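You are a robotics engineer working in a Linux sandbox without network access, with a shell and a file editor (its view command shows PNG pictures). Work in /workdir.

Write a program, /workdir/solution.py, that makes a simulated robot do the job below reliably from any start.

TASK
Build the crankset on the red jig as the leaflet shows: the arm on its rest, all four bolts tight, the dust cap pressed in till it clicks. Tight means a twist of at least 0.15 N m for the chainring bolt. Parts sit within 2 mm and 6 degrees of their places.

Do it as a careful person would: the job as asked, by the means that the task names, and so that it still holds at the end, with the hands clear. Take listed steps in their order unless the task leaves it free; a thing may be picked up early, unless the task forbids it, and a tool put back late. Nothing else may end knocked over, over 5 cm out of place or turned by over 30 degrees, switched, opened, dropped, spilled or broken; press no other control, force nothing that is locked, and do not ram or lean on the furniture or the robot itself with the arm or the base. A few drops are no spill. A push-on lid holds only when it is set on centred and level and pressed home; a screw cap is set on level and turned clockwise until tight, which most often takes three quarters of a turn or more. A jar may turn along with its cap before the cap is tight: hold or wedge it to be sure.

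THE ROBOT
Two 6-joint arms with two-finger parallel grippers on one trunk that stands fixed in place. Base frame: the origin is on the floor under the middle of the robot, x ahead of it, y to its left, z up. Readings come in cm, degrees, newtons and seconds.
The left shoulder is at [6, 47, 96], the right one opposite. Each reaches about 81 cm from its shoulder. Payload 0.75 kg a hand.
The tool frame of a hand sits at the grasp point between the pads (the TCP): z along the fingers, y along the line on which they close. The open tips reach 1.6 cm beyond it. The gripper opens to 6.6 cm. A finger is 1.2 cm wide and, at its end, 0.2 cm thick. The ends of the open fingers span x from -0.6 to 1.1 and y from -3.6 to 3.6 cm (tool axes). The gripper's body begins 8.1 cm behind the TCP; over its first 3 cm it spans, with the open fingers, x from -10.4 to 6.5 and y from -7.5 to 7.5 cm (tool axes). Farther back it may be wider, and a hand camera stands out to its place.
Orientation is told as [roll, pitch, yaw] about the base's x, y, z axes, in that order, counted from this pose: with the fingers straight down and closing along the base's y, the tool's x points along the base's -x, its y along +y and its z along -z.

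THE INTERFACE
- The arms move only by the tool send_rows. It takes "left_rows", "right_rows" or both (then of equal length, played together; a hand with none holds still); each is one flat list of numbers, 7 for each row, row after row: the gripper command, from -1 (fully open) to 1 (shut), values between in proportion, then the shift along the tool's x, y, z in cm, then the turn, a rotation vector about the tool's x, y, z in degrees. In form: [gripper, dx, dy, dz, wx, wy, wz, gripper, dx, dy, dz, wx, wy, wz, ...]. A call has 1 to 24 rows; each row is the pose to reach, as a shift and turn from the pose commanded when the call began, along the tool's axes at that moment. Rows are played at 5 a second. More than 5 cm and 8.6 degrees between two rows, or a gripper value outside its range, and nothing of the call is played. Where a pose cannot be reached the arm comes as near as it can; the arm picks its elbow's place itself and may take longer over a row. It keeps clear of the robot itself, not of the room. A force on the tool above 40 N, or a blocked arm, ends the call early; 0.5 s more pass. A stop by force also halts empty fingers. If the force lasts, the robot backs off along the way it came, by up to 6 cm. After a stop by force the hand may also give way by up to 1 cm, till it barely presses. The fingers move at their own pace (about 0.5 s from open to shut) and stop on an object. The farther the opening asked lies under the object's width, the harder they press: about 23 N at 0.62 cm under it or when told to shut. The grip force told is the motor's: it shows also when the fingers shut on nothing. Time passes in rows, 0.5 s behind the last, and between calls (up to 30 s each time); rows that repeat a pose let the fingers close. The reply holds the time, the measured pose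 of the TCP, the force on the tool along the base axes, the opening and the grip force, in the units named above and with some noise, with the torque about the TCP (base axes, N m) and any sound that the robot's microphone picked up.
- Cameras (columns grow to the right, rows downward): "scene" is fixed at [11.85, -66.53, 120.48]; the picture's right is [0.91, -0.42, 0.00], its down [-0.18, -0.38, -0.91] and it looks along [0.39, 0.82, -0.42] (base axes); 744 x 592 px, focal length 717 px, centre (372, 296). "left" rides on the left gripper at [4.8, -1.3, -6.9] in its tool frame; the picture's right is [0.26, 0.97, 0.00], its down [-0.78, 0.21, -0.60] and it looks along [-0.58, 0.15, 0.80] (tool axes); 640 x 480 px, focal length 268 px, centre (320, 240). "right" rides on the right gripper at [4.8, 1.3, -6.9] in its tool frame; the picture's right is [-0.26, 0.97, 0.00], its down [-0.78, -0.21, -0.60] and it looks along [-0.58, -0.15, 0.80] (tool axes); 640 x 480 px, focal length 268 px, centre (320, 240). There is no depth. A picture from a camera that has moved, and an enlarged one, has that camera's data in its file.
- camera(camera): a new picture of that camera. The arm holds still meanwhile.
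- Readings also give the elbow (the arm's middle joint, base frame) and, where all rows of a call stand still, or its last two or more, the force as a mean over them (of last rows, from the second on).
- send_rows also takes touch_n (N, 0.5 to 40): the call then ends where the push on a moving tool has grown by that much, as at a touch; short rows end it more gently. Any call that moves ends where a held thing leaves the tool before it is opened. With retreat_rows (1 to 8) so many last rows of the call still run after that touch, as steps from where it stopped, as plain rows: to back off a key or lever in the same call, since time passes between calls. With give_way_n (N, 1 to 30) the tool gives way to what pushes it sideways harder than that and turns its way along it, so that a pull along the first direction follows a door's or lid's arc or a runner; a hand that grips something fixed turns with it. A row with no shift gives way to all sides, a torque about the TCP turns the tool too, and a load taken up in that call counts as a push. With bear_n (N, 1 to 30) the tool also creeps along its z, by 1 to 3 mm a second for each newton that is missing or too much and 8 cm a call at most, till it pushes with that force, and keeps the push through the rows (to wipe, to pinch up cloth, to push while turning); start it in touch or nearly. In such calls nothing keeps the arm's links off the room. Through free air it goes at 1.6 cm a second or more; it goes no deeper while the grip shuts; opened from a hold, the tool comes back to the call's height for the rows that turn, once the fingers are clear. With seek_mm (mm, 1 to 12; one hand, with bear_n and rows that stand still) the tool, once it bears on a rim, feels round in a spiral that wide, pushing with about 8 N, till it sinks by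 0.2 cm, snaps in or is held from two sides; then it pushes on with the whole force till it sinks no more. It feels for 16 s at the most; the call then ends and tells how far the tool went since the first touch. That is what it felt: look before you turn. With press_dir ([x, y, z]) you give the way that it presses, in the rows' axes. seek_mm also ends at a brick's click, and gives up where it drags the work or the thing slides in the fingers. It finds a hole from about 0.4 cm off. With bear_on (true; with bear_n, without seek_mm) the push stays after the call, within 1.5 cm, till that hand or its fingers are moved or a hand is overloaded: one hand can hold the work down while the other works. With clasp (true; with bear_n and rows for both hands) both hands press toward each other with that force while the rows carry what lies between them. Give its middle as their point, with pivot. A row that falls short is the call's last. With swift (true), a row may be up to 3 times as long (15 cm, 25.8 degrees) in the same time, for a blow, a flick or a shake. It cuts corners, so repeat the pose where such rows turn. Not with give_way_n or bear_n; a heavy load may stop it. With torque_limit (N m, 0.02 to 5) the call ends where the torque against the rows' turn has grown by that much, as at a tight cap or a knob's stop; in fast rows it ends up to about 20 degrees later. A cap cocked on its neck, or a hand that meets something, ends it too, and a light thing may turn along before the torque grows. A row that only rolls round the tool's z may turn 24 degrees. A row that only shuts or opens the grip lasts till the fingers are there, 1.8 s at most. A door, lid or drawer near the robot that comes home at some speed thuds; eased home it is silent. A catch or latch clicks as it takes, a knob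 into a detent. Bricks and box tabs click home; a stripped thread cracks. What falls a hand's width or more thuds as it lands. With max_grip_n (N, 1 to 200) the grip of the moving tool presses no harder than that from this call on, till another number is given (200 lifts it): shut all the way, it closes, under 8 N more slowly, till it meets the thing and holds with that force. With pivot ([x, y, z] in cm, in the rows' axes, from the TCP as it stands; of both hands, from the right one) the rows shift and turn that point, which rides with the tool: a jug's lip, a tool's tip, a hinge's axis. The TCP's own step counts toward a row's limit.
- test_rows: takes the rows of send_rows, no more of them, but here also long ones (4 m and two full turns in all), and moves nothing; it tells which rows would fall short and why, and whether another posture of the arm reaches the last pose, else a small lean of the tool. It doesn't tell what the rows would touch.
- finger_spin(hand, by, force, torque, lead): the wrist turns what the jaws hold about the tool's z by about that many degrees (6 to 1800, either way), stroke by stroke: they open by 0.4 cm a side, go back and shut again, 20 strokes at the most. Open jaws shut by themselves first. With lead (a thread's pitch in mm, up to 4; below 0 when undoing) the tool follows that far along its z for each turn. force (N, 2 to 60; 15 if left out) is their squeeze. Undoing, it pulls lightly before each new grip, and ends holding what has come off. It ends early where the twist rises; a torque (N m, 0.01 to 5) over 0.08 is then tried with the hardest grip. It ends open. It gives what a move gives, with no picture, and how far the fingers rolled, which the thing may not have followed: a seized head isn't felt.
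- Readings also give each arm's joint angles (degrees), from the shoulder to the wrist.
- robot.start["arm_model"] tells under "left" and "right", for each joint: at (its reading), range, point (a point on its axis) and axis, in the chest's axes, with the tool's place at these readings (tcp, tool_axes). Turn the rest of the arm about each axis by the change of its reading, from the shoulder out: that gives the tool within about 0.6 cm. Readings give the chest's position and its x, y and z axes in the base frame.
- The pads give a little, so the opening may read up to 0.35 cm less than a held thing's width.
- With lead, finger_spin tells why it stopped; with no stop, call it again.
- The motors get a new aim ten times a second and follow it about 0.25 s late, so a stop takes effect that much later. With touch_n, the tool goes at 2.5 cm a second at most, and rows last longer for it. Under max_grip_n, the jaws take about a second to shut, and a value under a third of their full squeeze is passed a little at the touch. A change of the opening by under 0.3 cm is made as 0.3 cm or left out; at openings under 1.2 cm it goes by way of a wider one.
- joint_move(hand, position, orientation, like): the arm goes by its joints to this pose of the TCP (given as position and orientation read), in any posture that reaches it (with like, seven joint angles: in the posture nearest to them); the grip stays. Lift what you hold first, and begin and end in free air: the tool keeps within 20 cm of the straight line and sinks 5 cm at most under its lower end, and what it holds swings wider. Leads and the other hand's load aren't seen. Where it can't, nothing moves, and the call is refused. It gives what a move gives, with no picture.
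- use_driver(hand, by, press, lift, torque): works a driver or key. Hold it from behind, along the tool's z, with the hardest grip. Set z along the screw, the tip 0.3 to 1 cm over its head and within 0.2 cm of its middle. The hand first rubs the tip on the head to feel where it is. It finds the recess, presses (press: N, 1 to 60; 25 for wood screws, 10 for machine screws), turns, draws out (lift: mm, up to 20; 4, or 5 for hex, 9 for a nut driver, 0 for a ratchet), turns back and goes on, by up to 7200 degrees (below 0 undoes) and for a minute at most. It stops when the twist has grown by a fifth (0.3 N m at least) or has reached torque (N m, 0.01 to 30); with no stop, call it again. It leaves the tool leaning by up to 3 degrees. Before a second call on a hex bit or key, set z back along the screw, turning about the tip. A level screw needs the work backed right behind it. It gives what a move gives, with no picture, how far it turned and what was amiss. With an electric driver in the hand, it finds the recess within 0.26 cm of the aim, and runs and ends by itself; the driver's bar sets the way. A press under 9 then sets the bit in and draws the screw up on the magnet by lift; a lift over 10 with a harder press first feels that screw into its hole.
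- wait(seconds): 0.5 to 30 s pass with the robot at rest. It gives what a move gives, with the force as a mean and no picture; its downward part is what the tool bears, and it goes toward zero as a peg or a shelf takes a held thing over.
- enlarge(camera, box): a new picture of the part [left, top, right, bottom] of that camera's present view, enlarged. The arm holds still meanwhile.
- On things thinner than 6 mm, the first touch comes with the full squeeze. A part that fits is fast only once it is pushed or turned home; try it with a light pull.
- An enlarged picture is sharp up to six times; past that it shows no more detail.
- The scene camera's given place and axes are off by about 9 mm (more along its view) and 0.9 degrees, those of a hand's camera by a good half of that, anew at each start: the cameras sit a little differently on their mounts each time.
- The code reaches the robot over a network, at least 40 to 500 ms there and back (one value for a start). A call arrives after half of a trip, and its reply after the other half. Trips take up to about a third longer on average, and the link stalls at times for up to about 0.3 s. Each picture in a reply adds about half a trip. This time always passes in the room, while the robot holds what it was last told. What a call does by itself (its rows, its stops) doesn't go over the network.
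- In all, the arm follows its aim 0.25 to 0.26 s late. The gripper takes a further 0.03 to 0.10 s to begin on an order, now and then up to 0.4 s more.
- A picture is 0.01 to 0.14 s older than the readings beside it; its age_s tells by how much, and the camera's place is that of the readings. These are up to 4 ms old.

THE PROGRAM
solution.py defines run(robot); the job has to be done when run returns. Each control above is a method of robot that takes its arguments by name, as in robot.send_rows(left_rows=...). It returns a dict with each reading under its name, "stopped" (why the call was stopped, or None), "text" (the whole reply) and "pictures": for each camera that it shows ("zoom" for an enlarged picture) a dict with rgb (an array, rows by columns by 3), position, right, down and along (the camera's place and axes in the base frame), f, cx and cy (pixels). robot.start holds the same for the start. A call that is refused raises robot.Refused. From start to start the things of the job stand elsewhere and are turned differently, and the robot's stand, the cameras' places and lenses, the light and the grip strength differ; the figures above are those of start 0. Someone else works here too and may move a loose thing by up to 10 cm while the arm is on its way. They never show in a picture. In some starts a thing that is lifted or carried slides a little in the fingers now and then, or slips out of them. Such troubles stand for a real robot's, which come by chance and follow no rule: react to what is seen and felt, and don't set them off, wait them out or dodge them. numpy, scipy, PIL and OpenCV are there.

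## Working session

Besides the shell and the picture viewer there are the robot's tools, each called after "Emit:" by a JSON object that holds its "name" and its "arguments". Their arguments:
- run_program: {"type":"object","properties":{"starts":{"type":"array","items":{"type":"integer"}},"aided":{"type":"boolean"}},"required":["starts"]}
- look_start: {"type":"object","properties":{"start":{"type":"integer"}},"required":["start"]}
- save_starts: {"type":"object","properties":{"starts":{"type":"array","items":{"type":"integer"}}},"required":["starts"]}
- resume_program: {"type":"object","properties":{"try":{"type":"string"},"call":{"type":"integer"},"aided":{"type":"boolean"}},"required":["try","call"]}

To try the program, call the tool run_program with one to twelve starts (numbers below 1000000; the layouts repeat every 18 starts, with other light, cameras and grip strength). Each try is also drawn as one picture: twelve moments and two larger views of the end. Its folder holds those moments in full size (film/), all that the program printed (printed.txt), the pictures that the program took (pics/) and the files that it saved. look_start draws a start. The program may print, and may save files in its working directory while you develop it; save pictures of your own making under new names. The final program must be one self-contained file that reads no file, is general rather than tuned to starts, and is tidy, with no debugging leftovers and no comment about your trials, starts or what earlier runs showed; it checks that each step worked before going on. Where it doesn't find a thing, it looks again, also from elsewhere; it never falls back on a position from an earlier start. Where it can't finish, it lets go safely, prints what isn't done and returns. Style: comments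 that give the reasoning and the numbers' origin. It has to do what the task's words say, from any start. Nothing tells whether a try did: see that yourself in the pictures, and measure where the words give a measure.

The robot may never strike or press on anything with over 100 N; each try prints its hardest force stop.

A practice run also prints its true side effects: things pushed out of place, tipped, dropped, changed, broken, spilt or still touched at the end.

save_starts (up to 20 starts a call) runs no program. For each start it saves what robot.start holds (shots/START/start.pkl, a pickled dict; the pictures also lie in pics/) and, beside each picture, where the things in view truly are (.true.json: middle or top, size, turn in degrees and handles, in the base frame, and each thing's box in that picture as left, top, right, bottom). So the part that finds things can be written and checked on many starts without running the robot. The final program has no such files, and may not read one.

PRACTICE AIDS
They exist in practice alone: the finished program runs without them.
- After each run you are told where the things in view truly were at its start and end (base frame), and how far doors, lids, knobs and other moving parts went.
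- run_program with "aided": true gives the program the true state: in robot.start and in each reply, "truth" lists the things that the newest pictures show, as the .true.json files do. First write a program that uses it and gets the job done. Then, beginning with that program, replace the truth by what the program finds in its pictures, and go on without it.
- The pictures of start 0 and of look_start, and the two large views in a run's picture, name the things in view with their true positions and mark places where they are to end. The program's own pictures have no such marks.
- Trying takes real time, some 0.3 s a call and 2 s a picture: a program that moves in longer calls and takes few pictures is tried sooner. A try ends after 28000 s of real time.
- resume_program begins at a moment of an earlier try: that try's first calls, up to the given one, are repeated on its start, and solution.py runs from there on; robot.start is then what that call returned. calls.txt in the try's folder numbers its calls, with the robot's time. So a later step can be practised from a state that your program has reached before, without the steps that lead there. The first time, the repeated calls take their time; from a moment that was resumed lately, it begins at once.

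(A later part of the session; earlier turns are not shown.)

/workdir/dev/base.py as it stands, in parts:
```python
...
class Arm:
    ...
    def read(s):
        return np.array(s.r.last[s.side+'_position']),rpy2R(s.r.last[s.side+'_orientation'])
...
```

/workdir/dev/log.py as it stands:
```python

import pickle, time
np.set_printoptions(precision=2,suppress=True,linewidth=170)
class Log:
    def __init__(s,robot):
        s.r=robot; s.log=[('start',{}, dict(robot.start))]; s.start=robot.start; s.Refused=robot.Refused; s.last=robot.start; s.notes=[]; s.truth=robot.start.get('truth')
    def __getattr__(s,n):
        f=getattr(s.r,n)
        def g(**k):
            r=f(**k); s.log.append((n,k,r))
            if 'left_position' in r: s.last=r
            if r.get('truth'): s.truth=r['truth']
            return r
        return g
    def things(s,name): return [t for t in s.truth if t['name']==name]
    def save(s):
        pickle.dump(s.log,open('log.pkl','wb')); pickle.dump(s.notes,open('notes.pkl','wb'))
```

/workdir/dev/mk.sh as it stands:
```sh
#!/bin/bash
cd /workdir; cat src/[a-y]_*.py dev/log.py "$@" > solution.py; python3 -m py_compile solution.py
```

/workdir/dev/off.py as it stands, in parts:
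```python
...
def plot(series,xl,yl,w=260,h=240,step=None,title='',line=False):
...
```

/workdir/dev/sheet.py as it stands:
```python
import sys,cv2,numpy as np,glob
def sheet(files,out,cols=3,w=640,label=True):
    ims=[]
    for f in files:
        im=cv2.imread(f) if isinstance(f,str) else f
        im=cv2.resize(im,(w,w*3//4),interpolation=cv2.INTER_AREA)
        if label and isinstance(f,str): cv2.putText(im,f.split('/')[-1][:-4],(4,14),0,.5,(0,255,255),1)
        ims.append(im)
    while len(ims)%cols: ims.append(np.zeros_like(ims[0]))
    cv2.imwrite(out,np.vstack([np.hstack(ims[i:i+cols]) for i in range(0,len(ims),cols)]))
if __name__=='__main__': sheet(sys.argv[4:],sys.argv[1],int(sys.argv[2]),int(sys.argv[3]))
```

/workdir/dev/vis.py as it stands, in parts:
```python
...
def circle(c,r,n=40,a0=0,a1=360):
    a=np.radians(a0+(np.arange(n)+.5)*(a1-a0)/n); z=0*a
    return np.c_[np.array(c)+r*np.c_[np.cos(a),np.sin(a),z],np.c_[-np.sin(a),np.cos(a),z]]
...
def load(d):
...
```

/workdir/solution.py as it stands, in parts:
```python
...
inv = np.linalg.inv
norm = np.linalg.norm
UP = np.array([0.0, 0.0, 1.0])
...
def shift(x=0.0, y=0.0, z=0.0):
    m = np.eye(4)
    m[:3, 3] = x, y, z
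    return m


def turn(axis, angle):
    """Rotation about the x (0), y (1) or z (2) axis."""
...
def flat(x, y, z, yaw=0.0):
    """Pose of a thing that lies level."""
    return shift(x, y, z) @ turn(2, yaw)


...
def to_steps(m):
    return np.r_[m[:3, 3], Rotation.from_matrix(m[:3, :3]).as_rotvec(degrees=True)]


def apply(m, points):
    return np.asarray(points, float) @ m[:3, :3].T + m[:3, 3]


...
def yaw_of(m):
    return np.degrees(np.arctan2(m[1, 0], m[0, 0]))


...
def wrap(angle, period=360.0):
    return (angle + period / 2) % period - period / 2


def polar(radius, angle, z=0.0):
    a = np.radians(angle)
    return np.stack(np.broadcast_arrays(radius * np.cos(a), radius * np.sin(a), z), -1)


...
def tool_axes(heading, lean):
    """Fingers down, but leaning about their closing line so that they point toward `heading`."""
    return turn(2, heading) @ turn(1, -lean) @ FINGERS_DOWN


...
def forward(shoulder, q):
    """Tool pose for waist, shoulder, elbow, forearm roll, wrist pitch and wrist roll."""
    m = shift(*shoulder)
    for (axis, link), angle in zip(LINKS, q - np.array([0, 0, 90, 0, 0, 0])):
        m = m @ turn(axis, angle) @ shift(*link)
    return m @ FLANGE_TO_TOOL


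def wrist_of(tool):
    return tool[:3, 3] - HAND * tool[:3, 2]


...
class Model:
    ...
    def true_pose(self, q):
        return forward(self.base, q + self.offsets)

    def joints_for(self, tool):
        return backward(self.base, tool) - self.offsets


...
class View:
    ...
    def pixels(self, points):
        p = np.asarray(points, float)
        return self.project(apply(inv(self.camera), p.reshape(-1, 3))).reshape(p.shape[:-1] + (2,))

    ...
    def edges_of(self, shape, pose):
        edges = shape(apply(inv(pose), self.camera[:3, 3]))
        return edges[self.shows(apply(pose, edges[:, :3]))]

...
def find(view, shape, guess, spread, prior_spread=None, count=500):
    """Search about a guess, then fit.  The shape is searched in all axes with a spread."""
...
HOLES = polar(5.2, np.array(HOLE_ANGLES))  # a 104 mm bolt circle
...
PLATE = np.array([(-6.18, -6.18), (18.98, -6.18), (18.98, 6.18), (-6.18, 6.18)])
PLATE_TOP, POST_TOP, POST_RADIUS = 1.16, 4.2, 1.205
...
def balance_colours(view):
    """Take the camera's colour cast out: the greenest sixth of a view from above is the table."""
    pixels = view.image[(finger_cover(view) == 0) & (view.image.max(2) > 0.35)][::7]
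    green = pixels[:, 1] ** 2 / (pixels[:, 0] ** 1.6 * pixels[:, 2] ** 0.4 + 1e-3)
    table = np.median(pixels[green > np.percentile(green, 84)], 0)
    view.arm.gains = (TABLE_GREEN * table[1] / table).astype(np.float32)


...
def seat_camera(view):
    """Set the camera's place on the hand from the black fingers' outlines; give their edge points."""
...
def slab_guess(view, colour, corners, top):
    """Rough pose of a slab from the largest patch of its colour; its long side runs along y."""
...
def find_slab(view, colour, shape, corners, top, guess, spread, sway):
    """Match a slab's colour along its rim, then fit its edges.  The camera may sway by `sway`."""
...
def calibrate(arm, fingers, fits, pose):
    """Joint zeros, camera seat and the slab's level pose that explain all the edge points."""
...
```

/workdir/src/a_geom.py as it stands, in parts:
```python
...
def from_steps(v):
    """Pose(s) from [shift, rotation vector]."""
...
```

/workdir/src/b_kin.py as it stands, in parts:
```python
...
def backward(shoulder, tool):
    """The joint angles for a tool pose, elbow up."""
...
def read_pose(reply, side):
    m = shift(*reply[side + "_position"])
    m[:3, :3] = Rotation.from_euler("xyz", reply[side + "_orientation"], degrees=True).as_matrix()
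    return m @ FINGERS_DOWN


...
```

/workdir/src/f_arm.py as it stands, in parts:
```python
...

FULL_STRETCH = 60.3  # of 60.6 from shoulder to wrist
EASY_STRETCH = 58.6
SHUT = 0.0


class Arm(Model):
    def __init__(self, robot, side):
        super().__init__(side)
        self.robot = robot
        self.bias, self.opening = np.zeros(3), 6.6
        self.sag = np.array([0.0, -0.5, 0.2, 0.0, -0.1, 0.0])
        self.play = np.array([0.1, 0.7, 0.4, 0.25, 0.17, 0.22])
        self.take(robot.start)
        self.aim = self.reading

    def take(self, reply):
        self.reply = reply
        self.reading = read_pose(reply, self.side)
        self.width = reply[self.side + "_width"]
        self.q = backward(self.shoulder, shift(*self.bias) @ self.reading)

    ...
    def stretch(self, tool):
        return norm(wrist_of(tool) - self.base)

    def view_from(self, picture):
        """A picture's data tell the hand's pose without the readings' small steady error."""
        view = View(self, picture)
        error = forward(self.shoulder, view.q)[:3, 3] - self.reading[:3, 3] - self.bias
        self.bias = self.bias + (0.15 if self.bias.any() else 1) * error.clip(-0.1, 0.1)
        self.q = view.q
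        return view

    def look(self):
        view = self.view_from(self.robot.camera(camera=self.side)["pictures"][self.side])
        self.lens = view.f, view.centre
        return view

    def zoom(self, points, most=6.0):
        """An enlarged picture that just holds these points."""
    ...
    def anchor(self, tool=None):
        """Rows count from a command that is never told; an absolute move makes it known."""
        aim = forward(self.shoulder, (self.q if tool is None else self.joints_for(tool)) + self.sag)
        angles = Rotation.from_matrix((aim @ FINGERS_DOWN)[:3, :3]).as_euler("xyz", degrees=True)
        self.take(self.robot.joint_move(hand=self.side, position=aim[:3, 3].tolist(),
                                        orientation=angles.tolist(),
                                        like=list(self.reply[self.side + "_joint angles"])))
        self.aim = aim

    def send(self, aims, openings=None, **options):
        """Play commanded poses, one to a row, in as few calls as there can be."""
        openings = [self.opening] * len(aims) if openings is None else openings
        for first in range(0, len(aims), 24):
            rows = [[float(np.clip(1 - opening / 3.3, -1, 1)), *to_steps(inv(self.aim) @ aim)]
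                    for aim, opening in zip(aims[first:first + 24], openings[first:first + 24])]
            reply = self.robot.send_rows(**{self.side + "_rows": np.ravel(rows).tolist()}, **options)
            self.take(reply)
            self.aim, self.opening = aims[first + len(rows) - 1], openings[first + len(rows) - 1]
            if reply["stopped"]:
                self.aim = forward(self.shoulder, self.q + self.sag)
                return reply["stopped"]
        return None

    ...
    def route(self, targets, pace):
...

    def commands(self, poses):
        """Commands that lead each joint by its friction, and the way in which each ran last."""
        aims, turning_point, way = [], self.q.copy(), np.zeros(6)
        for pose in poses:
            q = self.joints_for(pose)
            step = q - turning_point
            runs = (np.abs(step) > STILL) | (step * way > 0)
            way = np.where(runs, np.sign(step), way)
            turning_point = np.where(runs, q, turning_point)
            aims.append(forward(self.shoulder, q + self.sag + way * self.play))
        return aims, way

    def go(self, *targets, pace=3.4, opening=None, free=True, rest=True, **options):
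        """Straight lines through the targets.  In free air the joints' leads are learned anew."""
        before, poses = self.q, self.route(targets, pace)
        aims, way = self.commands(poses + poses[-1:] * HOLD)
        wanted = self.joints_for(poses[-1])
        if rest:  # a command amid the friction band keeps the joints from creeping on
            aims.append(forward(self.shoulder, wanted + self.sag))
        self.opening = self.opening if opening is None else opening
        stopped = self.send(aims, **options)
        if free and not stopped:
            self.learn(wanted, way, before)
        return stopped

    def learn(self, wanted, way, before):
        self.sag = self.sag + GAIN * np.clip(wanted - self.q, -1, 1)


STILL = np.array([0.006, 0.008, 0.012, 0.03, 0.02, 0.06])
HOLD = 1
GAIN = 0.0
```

```bash
cd /workdir; cat dev/e1.py; cat > /tmp/t.py <<'EOF'
exec(open('dev/off.py').read())
sh=np.array([6,47,96.])
log=pickle.load(open(f'runs/003_start0/log.pkl','rb'))
A=read_pose(log[0][2],'left'); C=[];Q=[];T=[]
for n,k,r in log[1:]:
    if n=='send_rows' and 'left_rows' in k:
        A=A@from_steps(k['left_rows'][-6:]); C.append(backward(sh,A)); Q.append(backward(sh,read_pose(r,'left'))); T.append(len(k['left_rows'])//7)
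C=np.array(C);Q=np.array(Q); print(len(C),T)
m=np.median(C,0); x=np.arange(len(C))
cv2.imwrite('/tmp/a.png',np.vstack([np.hstack([plot([(x,C[:,j]-m[j],'r'),(x,Q[:,j]-m[j],'b')],(0,len(C)),(-s,s),w=780,h=300,line=True,step=s/5) for j,s in js]) for js in(((0,1),(1,2.5)),((2,2.5),(3,1.5)),((4,2),(5,1)))]))
EOF
python3 /tmp/t.py
```

```text
def run(robot):
    robot=Log(robot)
    try:
        L=Arm(robot,'left')
        r=L.go([50,24,92],tool(-30))
        print(r['text'],r.keys(),r['pictures'].keys(),r['wall']); print(L.err())
        r=robot.wait(seconds=1); print(r['text'],r['wall']); print(L.err())
        r=robot.wait(seconds=3); print(L.err())
        r=robot.camera(camera='left'); print(r['text'],r['wall'],r.keys())
        for ax in range(3):
            for d in [0.1]*8+[-0.1]*16+[0.1]*8:
                p=L.p.copy(); p[ax]+=d
                r=L.go(p,hold=0)
                print(ax,L.p.round(2),r['left_position'],r['left_orientation'],r['left_joint angles'],r['left_contact_force'],round(r['wall'],2),r['time'])
        print(robot.test_rows(left_rows=[-1,-30,0,0,0,0,0])['text'])
    finally: robot.save()
97 [10, 1, 1, 1, 1, 1, 1, 1, 1, 1, 1, 1, 1, 1, 1, 1, 1, 1, 1, 1, 1, 1, 1, 1, 1, 1, 1, 1, 1, 1, 1, 1, 1, 1, 1, 1, 1, 1, 1, 1, 1, 1, 1, 1, 1, 1, 1, 1, 1, 1, 1, 1, 1, 1, 1, 1, 1, 1, 1, 1, 1, 1, 1, 1, 1, 1, 1, 1, 1, 1, 1, 1, 1, 1, 1, 1, 1, 1, 1, 1, 1, 1, 1, 1, 1, 1, 1, 1, 1, 1, 1, 1, 1, 1, 1, 1, 1]
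```

View /tmp/a.png

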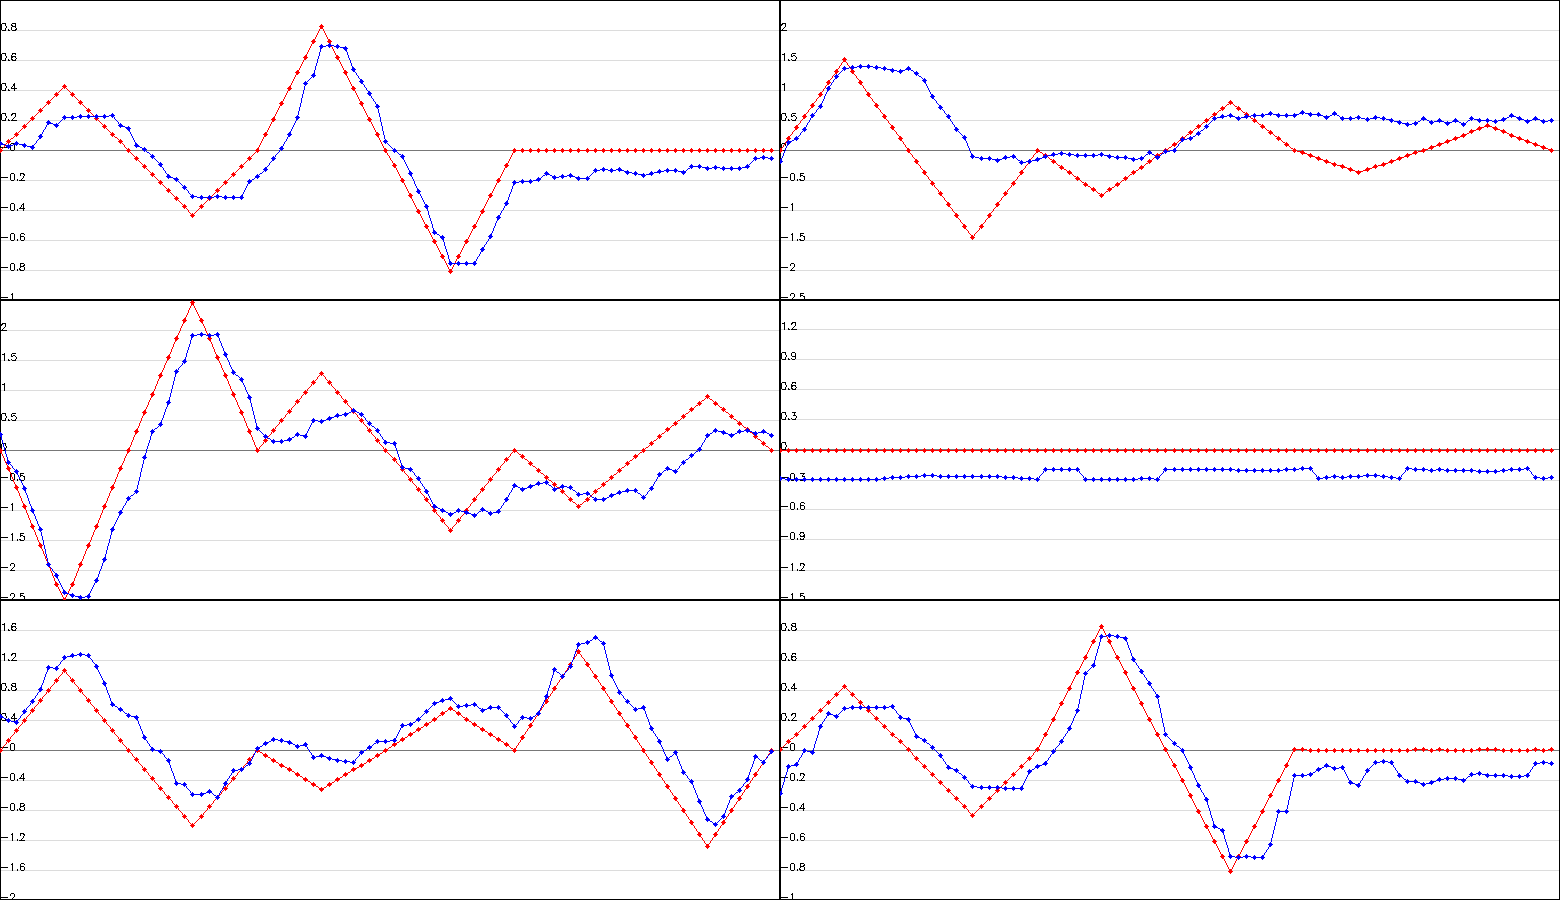

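```bash
cd /workdir; cat > /tmp/t.py <<'EOF'
exec(open('dev/off.py').read())
for k in (0,7,8):
    N=pickle.load(open(f'runs/006_start{k}/notes.pkl','rb'))
    N=[n for n in N if n[0] not in('far',)]
    for j in range(6):
        d=np.array([n[2][j]-n[1][j] for n in N]); e=np.array([n[4][j]-n[2][j] for n in N]); q=np.array([n[4][j] for n in N]); mv=np.array([n[4][j]-n[1][j] for n in N])
        ok=(mv*np.sign(d)>.08); s=np.sign(d[ok]); e=e[ok]; q=q[ok]
        A=np.c_[s*0+1,s]; x=np.linalg.lstsq(A,e,rcond=None)[0]; r0=(e-A@x).std(); best=[]
        for per in np.geomspace(.15,8,900):
            c,sn=np.cos(2*np.pi*q/per),np.sin(2*np.pi*q/per)
            for m,B in(('add',np.c_[A,c,sn]),('fric',np.c_[A,s*c,s*sn])):
                y=np.linalg.lstsq(B,e,rcond=None)[0]; best.append(((e-B@y).std().round(3),round(per,3),m))
        print(k,j,ok.sum(),x,'rms',r0.round(3),[(float(a),float(b),c) for a,b,c in sorted(best)[:1]])
EOF
python3 /tmp/t.py
```

```text
0 0 39 [-0.02 -0.05] rms 0.062 [(0.051, 2.905, 'fric')]
0 1 44 [ 1.07 -0.21] rms 0.116 [(0.103, 0.693, 'fric')]
0 2 60 [0.31 0.03] rms 0.179 [(0.157, 0.304, 'add')]
0 3 44 [0.06 0.08] rms 0.112 [(0.105, 0.453, 'add')]
0 4 59 [0.03 0.07] rms 0.16 [(0.145, 4.562, 'add')]
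0 5 50 [-0.07  0.05] rms 0.126 [(0.112, 0.455, 'fric')]
7 0 48 [ 0.01 -0.01] rms 0.098 [(0.083, 0.355, 'add')]
7 1 43 [ 0.86 -0.17] rms 0.189 [(0.156, 6.913, 'add')]
7 2 52 [0.55 0.01] rms 0.254 [(0.226, 3.995, 'add')]
7 3 50 [0.   0.07] rms 0.091 [(0.084, 0.167, 'add')]
7 4 61 [-0.13  0.06] rms 0.205 [(0.188, 2.779, 'add')]
7 5 46 [-0.07  0.06] rms 0.171 [(0.153, 0.472, 'fric')]
8 0 35 [-0.   -0.05] rms 0.07 [(0.058, 0.465, 'add')]
8 1 50 [ 0.97 -0.22] rms 0.173 [(0.154, 0.757, 'fric')]
8 2 50 [0.62 0.06] rms 0.244 [(0.205, 0.5, 'fric')]
8 3 56 [0.01 0.11] rms 0.172 [(0.134, 1.543, 'add')]
8 4 57 [0.02 0.09] rms 0.249 [(0.223, 1.226, 'fric')]
8 5 45 [-0.02  0.05] rms 0.179 [(0.162, 0.169, 'add')]
```

```bash
cd /workdir
python3 - <<'EOF'
s=open('src/f_arm.py').read()
a=s.index('FULL_STRETCH = '); b=s.index('    def take(')
s=s[:a]+'''FULL_STRETCH = 60.3  # of 60.6 from shoulder to wrist
EASY_STRETCH = 58.6
PLAY = np.array([0.12, 0.88, 0.36, 0.17, 0.12, 0.17])  # half the friction band of each joint
STILL = np.array([0.02, 0.02, 0.03, 0.05, 0.04, 0.1])  # smaller steps are not worth making
TIP = np.array([0.32, 0.0, 1.6])  # midway between the fingers' ends, in the tool frame


class Arm(Model):
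    def __init__(self, robot, side):
        super().__init__(side)
        self.robot = robot
        self.bias, self.opening, self.learned = np.zeros(3), 6.6, np.zeros(6)
        self.take(robot.start)
        self.aim = self.reading

'''+s[b:]
s=s.replace('''    def view_from(self''','''    def bearing(self, point):
        return np.degrees(np.arctan2(point[1] - self.base[1], point[0] - self.base[0]))

    def slack(self, q):
        """The command under which each joint rests amid its friction band: weight pulls it down."""
        reach = norm((wrist_of(forward(self.shoulder, q)) - self.shoulder)[:2])
        return q + self.learned + np.array([0, -0.027 * reach, -0.3, 0, -0.08, 0])

    def view_from(self''')
s=s.replace("forward(self.shoulder, (self.q if tool is None else self.joints_for(tool)) + self.sag)","forward(self.shoulder, self.slack(self.q if tool is None else self.joints_for(tool)))")
s=s.replace("forward(self.shoulder, self.q + self.sag)","forward(self.shoulder, self.slack(self.q))")
a=s.index('    def commands(')
s=s[:a]+'''    def commands(self, poses):
        """Commands that lead each joint by its friction, and the way in which each ran last."""
        aims, turning_point, way = [], self.q.copy(), np.zeros(6)
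        for pose in poses:
            q = self.joints_for(pose)
            step = q - turning_point
            runs = (np.abs(step) > STILL) | (step * way > 0)
            way = np.where(runs, np.sign(step), way)
            turning_point = np.where(runs, q, turning_point)
            aims.append(forward(self.shoulder, self.slack(q) + way * PLAY))
        return aims, way

    def go(self, *targets, pace=3.4, opening=None, free=True, **options):
        """Straight lines through the targets.  In free air, what is missed is learned."""
        before, poses = self.q, self.route(targets, pace)
        aims, way = self.commands(poses)
        self.opening = self.opening if opening is None else opening
        stopped = self.send(aims, **options)
        if free and not stopped:
            wanted = self.joints_for(poses[-1])
            ran = (way != 0) & (np.abs(wanted - before) > 0.3)
            self.learned = self.learned + 0.3 * ran * np.clip(wanted - self.q, -1.5, 1.5)
            self.robot.notes.append(("go", self.side, before, wanted, self.q, way, backward(self.shoulder, self.aim), self.reply["time"]))  # DEV
        return stopped

    def fine_step(self, target, point):
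        """Joint steps that bring `point` (tool frame) and the hand's heading to the target's.

        The waist and the elbow stay put: their long levers make their steps too coarse.
        """
        def miss(q):
            tool = self.true_pose(q)
            return np.r_[apply(target, point) - apply(tool, point),
                         to_steps(target @ inv(tool))[5]]

        joints, error = [1, 3, 4, 5], miss(self.q)
        slopes = np.array([(error - miss(self.q + 0.01 * np.eye(6)[j])) / 0.01 for j in joints]).T
        step = np.zeros(6)
        step[joints] = np.linalg.solve(slopes, error)
        levers = np.zeros((4, 6))
        levers[:, joints] = np.abs(slopes)
        return error, step, levers

    def settle(self, target, point=TIP, level=0.03, height=0.06, heading=0.6, tries=7):
        """Creep up to a pose.  A joint lands within some 0.2 degrees of where it is sent, so
        it is first sent short, and then on by what is still missing."""
        if norm(apply(target, point) - apply(self.tool, point)) > 0.45:
            self.go(target, pace=1.0)
        way, lead = np.zeros(6), np.zeros(6)
        bounds = np.array([level, level, height, heading])[:, None]
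        for i in range(tries + 1):
            error, step, levers = self.fine_step(target, point)
            if i == tries or (norm(error[:2]) < level and abs(error[2]) < height
                              and abs(error[3]) < heading):
                break
            needed = np.sign(step) * ((levers * np.abs(step) / bounds).max(0) > 0.55)
            lead = np.where(needed == way, lead, needed * (PLAY - 0.13))
            step = np.abs(needed) * (0.85 * step + 0.025 * (needed == way) * needed)
            command = self.slack(self.q + step) + lead
            before = self.q
            self.send([forward(self.shoulder, command)])
            way, lead = needed, command - self.slack(self.q)
            lead = way * np.minimum(way * lead, PLAY + 0.45)
            self.robot.notes.append(("fine", self.side, before, step, self.q, way, command - self.slack(before), error))  # DEV
        return error

    def grip(self, opening, rows=1, **options):
        self.opening = opening
        return self.send([forward(self.shoulder, self.slack(self.q))] * rows, **options)

    def dip(self, depth, rows=3):
        """Sink by the shoulder alone; whatever is met stops it softly, at 0.7 N a mm beyond."""
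        step = np.degrees(depth / norm((self.tool[:3, 3] - self.base)[:2]))
        lead = np.sign(depth) * PLAY[1]
        return self.send([forward(self.shoulder, self.slack(self.q) + np.eye(6)[1] * (lead + step * t))
                          for t in np.arange(1, rows + 1) / rows])

    def above(self, target, height):
        """The pose from which a dip by `height` leads to the target."""
        step = np.degrees(height / norm((target[:3, 3] - self.base)[:2]))
        return self.true_pose(self.joints_for(target) - np.eye(6)[1] * step)

    def least_lean(self, point, heading, back=0.0, lean=0.0, stretch=EASY_STRETCH):
        """The least lean, from `lean` on, at which the fingers' ends reach `back` short of it."""
        for lean in np.arange(lean, 62):
            if self.stretch(reach_to(point, heading, lean, back)) <= stretch:
                return lean
        return None

    def viewpoint(self, point, distance, swing=0.0, lean=0.0):
        """A pose that points at `point` from a distance, turned by up to `swing` from straight."""
        for share in (1, 0.7, 0.4, 0):
            heading = self.bearing(point) + share * swing
            found = self.least_lean(point, heading, distance, lean)
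            if found is not None and (found < lean + 30 or share == 0):
                return reach_to(point, heading, found, distance)
        return self.viewpoint(point, distance + 4, 0, lean)


def reach_to(point, heading, lean, back=0.0):
    """The tool pose with the fingers' ends at `point`, or `back` short of it."""
    return shift(*point) @ tool_axes(heading, lean) @ shift(*(-TIP - back * UP))


def raised(pose, height):
    return shift(0, 0, height) @ pose


'''
open('src/f_arm.py','w').write(s)
EOF
cat > src/g_survey.py <<'EOF'
def learn_arm(arm, colour, shape, corners, top, sights):
    """Calibrate an arm on a slab and give the slab's pose.  sights: (point, distance, swing, lean)."""
    view = arm.view_from(arm.robot.start["pictures"][arm.side])
    arm.lens = view.f, view.centre
    fingers = seat_camera(view)
    balance_colours(view)
    arm.anchor()
    pose = slab_guess(view, colour, corners, top)
    fits = [find_slab(view, colour, shape, corners, top, pose, 4, 2.5)]
    pose, _ = calibrate(arm, fingers, fits, pose)
    for i, (point, distance, swing, lean) in enumerate(sights):
        arm.go(arm.viewpoint(apply(pose, point), distance, swing, lean))
        view = arm.look()
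        fits.append(find_slab(view, colour, shape, corners, top, pose, *((1.5, 1.0) if i == 0 else (0.5, 0.4))))
        pose, misses = calibrate(arm, fingers, fits, pose)
    print(arm.side, arm.offsets, pose[:3, 3], round(yaw_of(pose), 1), np.array(misses), np.array([f.share for f in fits]))  # DEV
    return pose


JIG_SIGHTS = (((5, 0, 1), 16, 0, 8), ((1, 0, 4), 7, 45, 0), ((1, 0, 4), 7, -45, 0), ((0, 0, 4), 6, 0, 25))
BOARD_SIGHTS = (((0, 0, 2), 22, -25, 10), ((-9, -3, 2), 12, 20, 0), ((6, -5, 2), 14, -45, 0), ((-4, -4, 2), 13, -20, 28))


EOF
cat >> dev/log.py <<'EOF'
def canvas(v,gamma=.7):
    return (255*(np.ascontiguousarray(v.rgb[...,::-1])/255.)**gamma).astype('u1')
_N=[0]
def show(name,v,*items):
    im=canvas(v)
    for (shape,pose),col in zip(items,((0,255,255),(255,255,0),(255,0,255),(0,255,0),(0,0,255))*3):
        e=v.edges_of(shape,pose)
        for a in v.pixels(apply(pose,e[:,:3])): cv2.circle(im,(int(a[0]*16),int(a[1]*16)),18,col,-1,cv2.LINE_AA,4)
    _N[0]+=1; cv2.imwrite('v%03d_%s.jpg'%(_N[0],name),im)
def ball(p,r): return np.asarray(p)+r*np.vstack([np.eye(3),-np.eye(3)])
EOF
cat > dev/e4.py <<'EOF'
def run(robot):
    robot=Log(robot)
    try:
        L=Arm(robot,'left'); nuts=robot.things('sleeve nut')
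        J=learn_arm(L,redness,jig_shape,PLATE,PLATE_TOP,JIG_SIGHTS)
        t=min([t for t in nuts if t['tilt']<5],key=lambda t:norm(np.array(t['centre'])-L.base))
        N=flat(*t['centre'][:2],t['foot_top_z'][0]+J[2,3]-74,0)
        post=J@shift(*HOLES[3]+POST_TOP*UP); hp=L.bearing(post[:3,3])
        L.go(raised(L.tool,4),L.viewpoint(N[:3,3]+UP,5)); v=L.zoom(ball(N[:3,3]+UP,1.9))
        f=find(v,nut_shape,N,[.3,.3,.03,.1,.1,20],count=1500); N=f.pose; show('nut',v,(nut_shape,N)); print('nut',t['centre'],N[:3,3],f.share)
        g=apply(N,(0,0,.65)); h=L.bearing(g); h+=wrap(hp-(yaw_of(post)+30)+yaw_of(N)-h,60)
        lean=max(L.least_lean(g,h),L.least_lean(post[:3,3]+UP,hp,stretch=58.2)); print('lean',lean)
        G=reach_to(g,h,lean); L.go(raised(G,2.5),raised(G,.2),opening=2.6,pace=2); print('settle',L.settle(G,level=.06,height=.08))
        L.grip(0); H=inv(L.tool)@N; print('width',L.width,L.reply['left_grip_force'],H[:3,3])
        want=post@turn(2,30); want=want@turn(2,yaw_of(N)+hp-h-yaw_of(want)-wrap(yaw_of(N)+hp-h-yaw_of(want),60))
        L.go(raised(L.tool,9),raised(want@inv(H),4),raised(want@inv(H),1.3))
        rng=np.random.default_rng(0)
        for i in range(10):
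            v=L.zoom(np.vstack([ball(post[:3,3],1.4),ball(apply(L.tool@H,(0,0,.9)),1)]))
            fn=find(v,nut_shape,v.tool@H,[.08,.08,.05,1.5,1.5,3]); fp=find(v,post_shape,post,[.06,.06,.03,.1,.1,.3])
            dH=to_steps(inv(v.tool@H)@fn.pose); H=inv(v.tool)@fn.pose; show('hover',v,(nut_shape,fn.pose),(post_shape,fp.pose))
            W=shift(*(fp.pose[:3,3]-post[:3,3]))@want
            off=polar((0,0,0,0,.06,.06,.12,.12,.2,.2)[i],rng.uniform(0,360))
            T=shift(*off)@W@inv(H); t0=L.reply['time']
            L.go(raised(T,.5),pace=.5); e=L.settle(L.above(T,.25),H[:3,3],level=.02,height=.1,tries=9); t1=L.reply['time']
            L.dip(.75); rel=to_steps(inv(W)@L.tool@H)
            print(i,'sh %.2f %.2f'%(fn.share,fp.share),'dH',dH,'dp',fp.pose[:3,3]-post[:3,3],'\n   e',e,'%.1fs'%(t1-t0),'off',round(norm(off),2),'rel',rel)
            if rel[2]>-.12:
                d=inv(L.aim)[:3,:3]@-UP; r=robot.send_rows(left_rows=[1,0,0,0,0,0,0]*2,bear_n=6,seek_mm=3,press_dir=d.tolist()); L.take(r)
                print('   seek',r['stopped'],to_steps(inv(W)@L.tool@H),r['time']-t1, r['text'].split('chest axes')[1].split('\n',1)[1:], r['text'].split('time:')[0])
                L.aim=forward(L.shoulder,L.slack(L.q)); L.go(raised(L.tool,1.3),free=False,pace=.5); L.anchor()
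            if i<9: L.go(raised(want@inv(H),1.3),pace=.5)
        L.go(raised(want@inv(H),0),pace=.5); L.dip(.6); L.grip(2.4); L.go(raised(L.tool,3)); v=L.zoom(ball(post[:3,3]+.5*UP,1.5)); show('end',v)
    finally: robot.save()
EOF
dev/mk.sh dev/e4.py
```

```text
(no output)
```

Emit:
{"name": "run_program", "arguments": {"starts": [7,10,1], "aided": true}}

```text
start 7: the program ran to its end; ended at 131 s after 139 calls; force stops 0; side effects: none; picture: runs/007_start7/film.png
truly, at the start (base frame, cm): small chainring middle [49.2, 38.6, 77.0], turned -78.0 degrees; large chainring middle [45.4, 56.6, 77.0], turned -78.0 degrees; crank middle [47.1, -17.8, 77.8], turned -90.0 degrees; sleeve nut middle [36.8, -0.5, 74.8], turned -82.0 degrees; chainring spacer middle [38.9, -19.5, 76.9], turned -90.0 degrees; sleeve nut middle [47.2, -31.7, 76.5], turned -130.0 degrees; chainring spacer middle [38.9, -23.5, 76.9], turned -90.0 degrees; sleeve nut middle [30.9, -39.3, 74.8], turned -85.0 degrees; chainring spacer middle [38.9, -27.5, 76.9], turned -90.0 degrees; sleeve nut middle [32.6, -2.9, 74.8], turned 142.0 degrees; chainring spacer middle [38.9, -31.5, 76.9], turned -90.0 degrees; dust cap middle [29.7, -12.2, 74.6], turned 45.0 degrees; chainring bolt middle [34.7, -7.5, 76.9], turned -90.0 degrees; chainring bolt middle [34.7, -11.5, 76.9], turned -90.0 degrees; chainring bolt middle [38.9, -7.5, 76.9], turned -90.0 degrees; chainring bolt middle [38.9, -11.5, 76.9], turned -90.0 degrees
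truly, at the end (base frame, cm): small chainring middle [49.2, 38.6, 77.0], turned -78.0 degrees; large chainring middle [45.4, 56.6, 77.0], turned -78.0 degrees; crank middle [47.1, -17.8, 77.8], turned -90.0 degrees; sleeve nut middle [36.8, -0.5, 74.8], turned -82.0 degrees; chainring spacer middle [38.9, -19.5, 76.9], turned -90.0 degrees; sleeve nut middle [47.2, -31.7, 76.5], turned -130.0 degrees; chainring spacer middle [38.9, -23.5, 76.9], turned -90.0 degrees; sleeve nut middle [30.9, -39.3, 74.8], turned -85.0 degrees; chainring spacer middle [38.9, -27.5, 76.9], turned -90.0 degrees; sleeve nut middle [32.6, -2.9, 74.8], turned 142.0 degrees; chainring spacer middle [38.9, -31.5, 76.9], turned -90.0 degrees; dust cap middle [29.7, -12.2, 74.6], turned 45.0 degrees; chainring bolt middle [34.7, -7.5, 76.9], turned -90.0 degrees; chainring bolt middle [34.7, -11.5, 76.9], turned -90.0 degrees; chainring bolt middle [38.9, -7.5, 76.9], turned -90.0 degrees; chainring bolt middle [38.9, -11.5, 76.9], turned -90.0 degrees
left [-0.    0.06  0.07 -4.29 -0.26  3.21] [47.23 16.5  73.93] -91.4 [0.15 0.2  0.13 0.23 0.19] [0.88 0.96 0.98 0.96 0.88]
nut [32.6, -2.9, 74.8] [32.88 -2.79 73.93] 0.10619469026548672
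lean 0.0
settle [ 0.02 -0.02  0.05 -0.15]
width 0.0 24.2 [0.3  0.02 2.07]
0 sh 0.18 0.98 dH [ 0.27 -0.16  0.06  0.23  0.83  1.99] dp [-0.01 -0.03 -0.05] 
   e [0.01 0.08 0.02 0.05] 8.6s off 0.0 rel [-0.04 -0.06 -0.39  0.51  0.47  0.07]
1 sh 0.14 0.86 dH [ 0.04 -0.02  0.01  0.07  0.08 -0.2 ] dp [-0.04 -0.01 -0.04] 
   e [-0.   -0.01  0.07 -0.24] 6.8s off 0.0 rel [-0.08  0.07 -0.4   0.27  0.31  0.24]
2 sh 0.00 0.94 dH [-0.  0.  0. -0. -0. -0.] dp [-0.02 -0.03 -0.03] 
   e [-0.   -0.01 -0.1  -0.13] 2.2s off 0.0 rel [-0.02 -0.02 -0.35  0.14  0.16  0.14]
3 sh 0.00 0.96 dH [ 0. -0. -0. -0.  0. -0.] dp [ 0.02 -0.03 -0.04] 
   e [ 0.   -0.01  0.05 -0.23] 5.2s off 0.0 rel [-0.01  0.   -0.36  0.15  0.02  0.25]
4 sh 0.00 1.00 dH [ 0.  0.  0.  0. -0.  0.] dp [-0.   -0.03 -0.05] 
   e [ 0.03 -0.03 -0.06 -0.19] 8.3s off 0.06 rel [-0.06 -0.13 -0.3   0.27  0.33  0.21]
5 sh 0.00 0.89 dH [ 0.  0.  0. -0.  0. -0.] dp [-0.02 -0.03 -0.05] 
   e [-0.08  0.1  -0.3  -0.27] 8.3s off 0.06 rel [-0.09  0.11 -0.31  0.02  0.    0.28]
6 sh 0.00 0.96 dH [ 0.  0.  0. -0.  0.  0.] dp [-0.01 -0.05 -0.04] 
   e [ 0.06 -0.11  0.04 -0.05] 8.3s off 0.12 rel [-0.2   0.02 -0.32  0.22  0.09  0.06]
7 sh 0.00 0.92 dH [ 0.  0.  0.  0.  0. -0.] dp [-0.   -0.05 -0.04] 
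   e [ 0.02  0.02 -0.05 -0.15] 8.3s off 0.12 rel [-0.13 -0.08 -0.36  0.08  0.09  0.16]
8 sh 0.00 0.98 dH [ 0.  0.  0.  0. -0.  0.] dp [-0.01 -0.02 -0.03] 
   e [ 0.05 -0.   -0.05  0.08] 8.4s off 0.2 rel [-0.36  0.02 -0.37  0.79  0.14 -0.07]
9 sh 0.00 0.93 dH [0. 0. 0. 0. 0. 0.] dp [-0.01 -0.03 -0.04] 
   e [ 0.02 -0.01  0.12  0.26] 8.3s off 0.2 rel [ 0.13 -0.07 -0.36 -0.25  0.17 -0.25]

start 10: the program ran to its end; ended at 245 s after 170 calls; force stops 0; side effects: none; picture: runs/007_start10/film.png
truly, at the start (base frame, cm): small chainring middle [46.5, 26.9, 77.0], turned -88.0 degrees; large chainring middle [45.8, 45.3, 77.0], turned -88.0 degrees; crank middle [49.8, -30.0, 77.8], turned -89.0 degrees; sleeve nut middle [38.1, -13.2, 74.8], turned -62.0 degrees; chainring spacer middle [41.6, -31.9, 76.9], turned -89.0 degrees; sleeve nut middle [33.8, -22.6, 74.8], turned 139.0 degrees; chainring spacer middle [41.7, -35.9, 76.9], turned -89.0 degrees; sleeve nut middle [35.6, -38.2, 76.5], turned -78.0 degrees; chainring spacer middle [41.8, -39.9, 76.9], turned -89.0 degrees; sleeve nut middle [33.5, -9.9, 74.8], turned -22.0 degrees; chainring spacer middle [41.9, -43.9, 76.9], turned -89.0 degrees; dust cap middle [38.0, -7.1, 74.6], turned 103.0 degrees; chainring bolt middle [37.2, -20.0, 76.9], turned -89.0 degrees; chainring bolt middle [37.3, -24.0, 76.9], turned -89.0 degrees; chainring bolt middle [41.4, -19.9, 76.9], turned -89.0 degrees; chainring bolt middle [41.5, -23.9, 76.9], turned -89.0 degrees
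truly, at the end (base frame, cm): small chainring middle [46.5, 26.9, 77.0], turned -88.0 degrees; large chainring middle [45.8, 45.3, 77.0], turned -88.0 degrees; crank middle [49.8, -30.0, 77.8], turned -89.0 degrees; sleeve nut middle [38.1, -13.2, 74.8], turned -62.0 degrees; chainring spacer middle [41.6, -31.9, 76.9], turned -89.0 degrees; sleeve nut middle [33.8, -22.6, 74.8], turned 139.0 degrees; chainring spacer middle [41.7, -35.9, 76.9], turned -89.0 degrees; sleeve nut middle [35.6, -38.2, 76.5], turned -78.0 degrees; chainring spacer middle [41.8, -39.9, 76.9], turned -89.0 degrees; sleeve nut middle [47.4, 3.8, 76.0], turned 153.0 degrees; chainring spacer middle [41.9, -43.9, 76.9], turned -89.0 degrees; dust cap middle [38.0, -7.1, 74.6], turned 103.0 degrees; chainring bolt middle [37.2, -20.0, 76.9], turned -89.0 degrees; chainring bolt middle [37.3, -24.0, 76.9], turned -89.0 degrees; chainring bolt middle [41.4, -19.9, 76.9], turned -89.0 degrees; chainring bolt middle [41.5, -23.9, 76.9], turned -89.0 degrees
left [ 0.   -0.05 -0.15  1.09  0.28 -1.24] [53.28  6.47 73.98] -89.7 [0.14 0.16 0.17 0.2  0.19] [0.86 0.87 0.93 0.92 0.87]
nut [33.5, -9.9, 74.8] [33.8  -9.69 74.01] 0.5350877192982456
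lean 14.0
settle [-0.02 -0.04 -0.   -0.13]
width 0.9 24.3 [ 0.46 -0.08  2.34]
0 sh 0.54 0.75 dH [ 0.17 -0.04 -0.    0.94 -1.24  0.12] dp [ 0.04  0.01 -0.05] 
   e [ 0.03  0.01 -0.01 -0.13] 9.3s off 0.0 rel [ 0.07 -0.05  0.14  0.71  0.02  0.13]
   seek None [ 0.04 -0.06 -0.27 -0.   -0.38 -0.35] 18.6 [] 
1 sh 0.52 0.79 dH [ 0.13 -0.08  0.01 -0.8   0.95 -2.51] dp [ 0.03 -0.02 -0.02] 
   e [-0.02  0.04 -0.18 -0.18] 9.7s off 0.0 rel [ 0.02 -0.06 -0.07  0.76  1.04  0.18]
   seek None [-0.02  0.15 -0.57 -1.47 -0.39 -0.79] 18.700000000000003 [] 
2 sh 0.33 0.89 dH [-0.07  0.07  0.03 -0.65  0.5   2.7 ] dp [ 0.05  0.   -0.03] 
   e [-0.    0.02  0.04  0.14] 9.9s off 0.0 rel [-0.1   0.08 -0.42  0.96  1.19 -0.13]
3 sh 0.41 0.91 dH [ 0.04 -0.1  -0.03 -3.9  -1.52 -1.32] dp [ 0.03  0.   -0.05] 
   e [-0.06  0.04 -0.24 -0.23] 9.8s off 0.0 rel [ 0.03 -0.01 -0.11  0.28  0.29  0.25]
   seek None [ 0.15  0.03 -0.5  -1.31 -0.09 -3.17] 18.900000000000006 [] 
4 sh 0.45 0.89 dH [ 0.11 -0.12  0.01 -2.53 -2.23 -2.93] dp [ 0.05  0.01 -0.04] 
   e [-0.15  0.17 -0.66 -0.05] 10.8s off 0.06 rel [ 0.22 -0.25  0.52 -0.17 -0.41  0.05]
   seek None [ 0.24 -0.35 -0.47 -1.91 -1.52  0.05] 19.400000000000006 [] 
5 sh 0.59 0.87 dH [ 0.21 -0.12  0.06  3.    1.19 -2.3 ] dp [ 0.04 -0.01 -0.04] 
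   e [ 0.02 -0.06  0.23 -0.04] 9.7s off 0.06 rel [ 0.04  0.01 -0.37  0.89  0.59  0.04]
6 sh 0.65 0.74 dH [ 0.   -0.01  0.01 -0.2  -0.28 -1.3 ] dp [ 0.02 -0.01 -0.03] 
   e [-0.01  0.02  0.   -0.23] 10.2s off 0.12 rel [-0.08 -0.09 -0.17 -0.54 -0.52  0.21]
7 sh 0.83 0.67 dH [ 0.23 -0.12  0.01 -3.15 -6.09 -3.72] dp [ 0.03 -0.02 -0.03] 
   e [-0.01 -0.03 -0.02 -0.04] 12.0s off 0.12 rel [-0.26  0.25 -0.31 -0.82 -1.2   0.05]
8 sh 0.80 0.57 dH [-0.   -0.01  0.02  0.02  0.07  1.65] dp [ 0.05 -0.04 -0.04] 
   e [ 0.02 -0.05  0.08 -0.02] 10.5s off 0.2 rel [-0.39  0.19 -0.27 -0.61 -0.48  0.03]
9 sh 0.78 0.49 dH [-0.02  0.01  0.06 -0.05 -0.28  0.05] dp [ 0.05 -0.02 -0.02] 
   e [ 0.08 -0.08  0.38  0.27] 10.8s off 0.2 rel [-0.35  0.49 -0.4  -0.16 -0.12 -0.19]

start 1: the program ran to its end; ended at 207 s after 160 calls; force stops 0; side effects: none; picture: runs/007_start1/film.png
truly, at the start (base frame, cm): small chainring middle [50.9, 40.0, 77.0], turned -82.0 degrees; large chainring middle [48.3, 58.2, 77.0], turned -82.0 degrees; crank middle [52.9, -16.4, 77.8], turned -91.0 degrees; sleeve nut middle [32.9, 2.6, 74.8], turned -2.0 degrees; chainring spacer middle [44.7, -18.0, 76.9], turned -91.0 degrees; sleeve nut middle [33.3, 12.0, 74.8], turned -25.0 degrees; chainring spacer middle [44.6, -22.0, 76.9], turned -91.0 degrees; sleeve nut middle [35.0, -15.1, 74.8], turned 180.0 degrees; chainring spacer middle [44.6, -26.0, 76.9], turned -91.0 degrees; sleeve nut middle [41.5, -35.0, 76.5], turned 33.0 degrees; chainring spacer middle [44.5, -30.0, 76.9], turned -91.0 degrees; dust cap middle [36.2, -37.1, 74.6], turned 18.0 degrees; chainring bolt middle [40.6, -6.0, 76.9], turned -91.0 degrees; chainring bolt middle [40.6, -10.0, 76.9], turned -91.0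 degrees; chainring bolt middle [44.8, -6.0, 76.9], turned -91.0 degrees; chainring bolt middle [44.8, -10.0, 76.9], turned -91.0 degrees
truly, at the end (base frame, cm): small chainring middle [50.9, 40.0, 77.0], turned -82.0 degrees; large chainring middle [48.3, 58.2, 77.0], turned -82.0 degrees; crank middle [52.9, -16.4, 77.8], turned -91.0 degrees; sleeve nut middle [32.9, 2.6, 74.8], turned -2.0 degrees; chainring spacer middle [44.7, -18.0, 76.9], turned -91.0 degrees; sleeve nut middle [49.3, 17.7, 78.8], turned -30.0 degrees; chainring spacer middle [44.6, -22.0, 76.9], turned -91.0 degrees; sleeve nut middle [35.0, -15.1, 74.8], turned 180.0 degrees; chainring spacer middle [44.6, -26.0, 76.9], turned -91.0 degrees; sleeve nut middle [41.5, -35.0, 76.5], turned 33.0 degrees; chainring spacer middle [44.5, -30.0, 76.9], turned -91.0 degrees; dust cap middle [36.2, -37.1, 74.6], turned 18.0 degrees; chainring bolt middle [40.6, -6.0, 76.9], turned -91.0 degrees; chainring bolt middle [40.6, -10.0, 76.9], turned -91.0 degrees; chainring bolt middle [44.8, -6.0, 76.9], turned -91.0 degrees; chainring bolt middle [44.8, -10.0, 76.9], turned -91.0 degrees
left [ 0.    0.06 -0.01 -1.13 -1.39  0.35] [52.79 21.49 73.89] -90.4 [0.34 0.21 0.31 0.22 0.33] [0.79 0.95 0.91 0.93 0.8 ]
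nut [33.3, 12.0, 74.8] [33.01 12.24 73.87] 0.45
lean 0.0
settle [-0.02  0.   -0.01 -0.4 ]
width 0.87 32.7 [0.46 0.05 2.27]
0 sh 0.59 0.68 dH [-0.02 -0.06  0.1  -0.08  0.62  1.06] dp [-0.01 -0.01 -0.  ] 
   e [-0.07  0.02 -0.02 -0.09] 9.2s off 0.0 rel [ 0.15 -0.03  0.13  0.13  0.09  0.09]
   seek None [-0.02  0.02 -0.21 -0.64 -1.07  0.55] 18.1 [] 
1 sh 0.51 0.78 dH [ 0.02  0.02 -0.03 -0.65 -1.29 -1.26] dp [ 0.01  0.02 -0.01] 
   e [-0.03 -0.06 -0.02  0.01] 9.0s off 0.0 rel [ 0.01  0.03  0.01  0.18 -0.08 -0.1 ]
   seek None [-0.07  0.05 -0.06 -0.26 -0.04 -0.08] 18.099999999999994 [] 
2 sh 0.47 0.79 dH [-0.   -0.   -0.01  0.26  1.5   0.28] dp [ 0.01 -0.01 -0.03] 
   e [ 0.03 -0.01 -0.03  0.09] 9.2s off 0.0 rel [ 0.03 -0.03 -0.01 -0.2   0.05 -0.19]
   seek None [-0.07  0.08 -0.23 -0.26  0.78 -1.49] 18.10000000000001 [] 
3 sh 0.63 0.79 dH [ 0.1  -0.13 -0.02 -2.32 -0.62  6.  ] dp [-0.    0.01 -0.02] 
   e [ 0.03 -0.03  0.03  0.17] 9.9s off 0.0 rel [-0.03 -0.   -0.24 -0.08  0.53 -0.26]
4 sh 0.63 0.71 dH [ 0.01 -0.01 -0.03 -0.22  0.13  3.24] dp [-0.    0.01 -0.04] 
   e [-0.06 -0.02 -0.01  0.06] 9.9s off 0.06 rel [ 0.06 -0.05 -0.22  0.33  0.34  0.04]
5 sh 0.69 0.69 dH [ 0.   -0.   -0.    0.07 -0.08  0.16] dp [ 0.02  0.01 -0.  ] 
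   e [ 0.08  0.01  0.12 -0.24] 9.0s off 0.06 rel [-0.04  0.01 -0.44 -0.41 -0.35  0.14]
6 sh 0.69 0.65 dH [-0.    0.    0.   -0.01  0.04 -0.13] dp [ 0.01 -0.01  0.  ] 
   e [ 0.08  0.01  0.11 -0.09] 9.1s off 0.12 rel [-0.15 -0.08 -0.13 -0.22 -0.36  0.09]
7 sh 0.65 0.63 dH [ 0.   -0.   -0.01  0.02  0.03  0.27] dp [ 0.04 -0.   -0.  ] 
   e [-0.06  0.05 -0.03  0.26] 9.3s off 0.12 rel [-0.05  0.01 -0.34  0.48  0.52 -0.26]
8 sh 0.57 0.61 dH [ 0.03 -0.01 -0.07 -0.21  0.45 -0.37] dp [-0.   -0.   -0.01] 
   e [-0.01  0.01  0.07 -0.2 ] 9.2s off 0.2 rel [-0.16 -0.07 -0.2  -0.66 -0.46  0.21]
9 sh 0.63 0.70 dH [ 0.01 -0.   -0.03  0.12  0.11  0.14] dp [ 0.   -0.01 -0.01] 
   e [-0.19  0.13 -0.08  0.18] 9.2s off 0.2 rel [ 0.28 -0.06 -0.3  -0.04 -0.54 -0.18]
```

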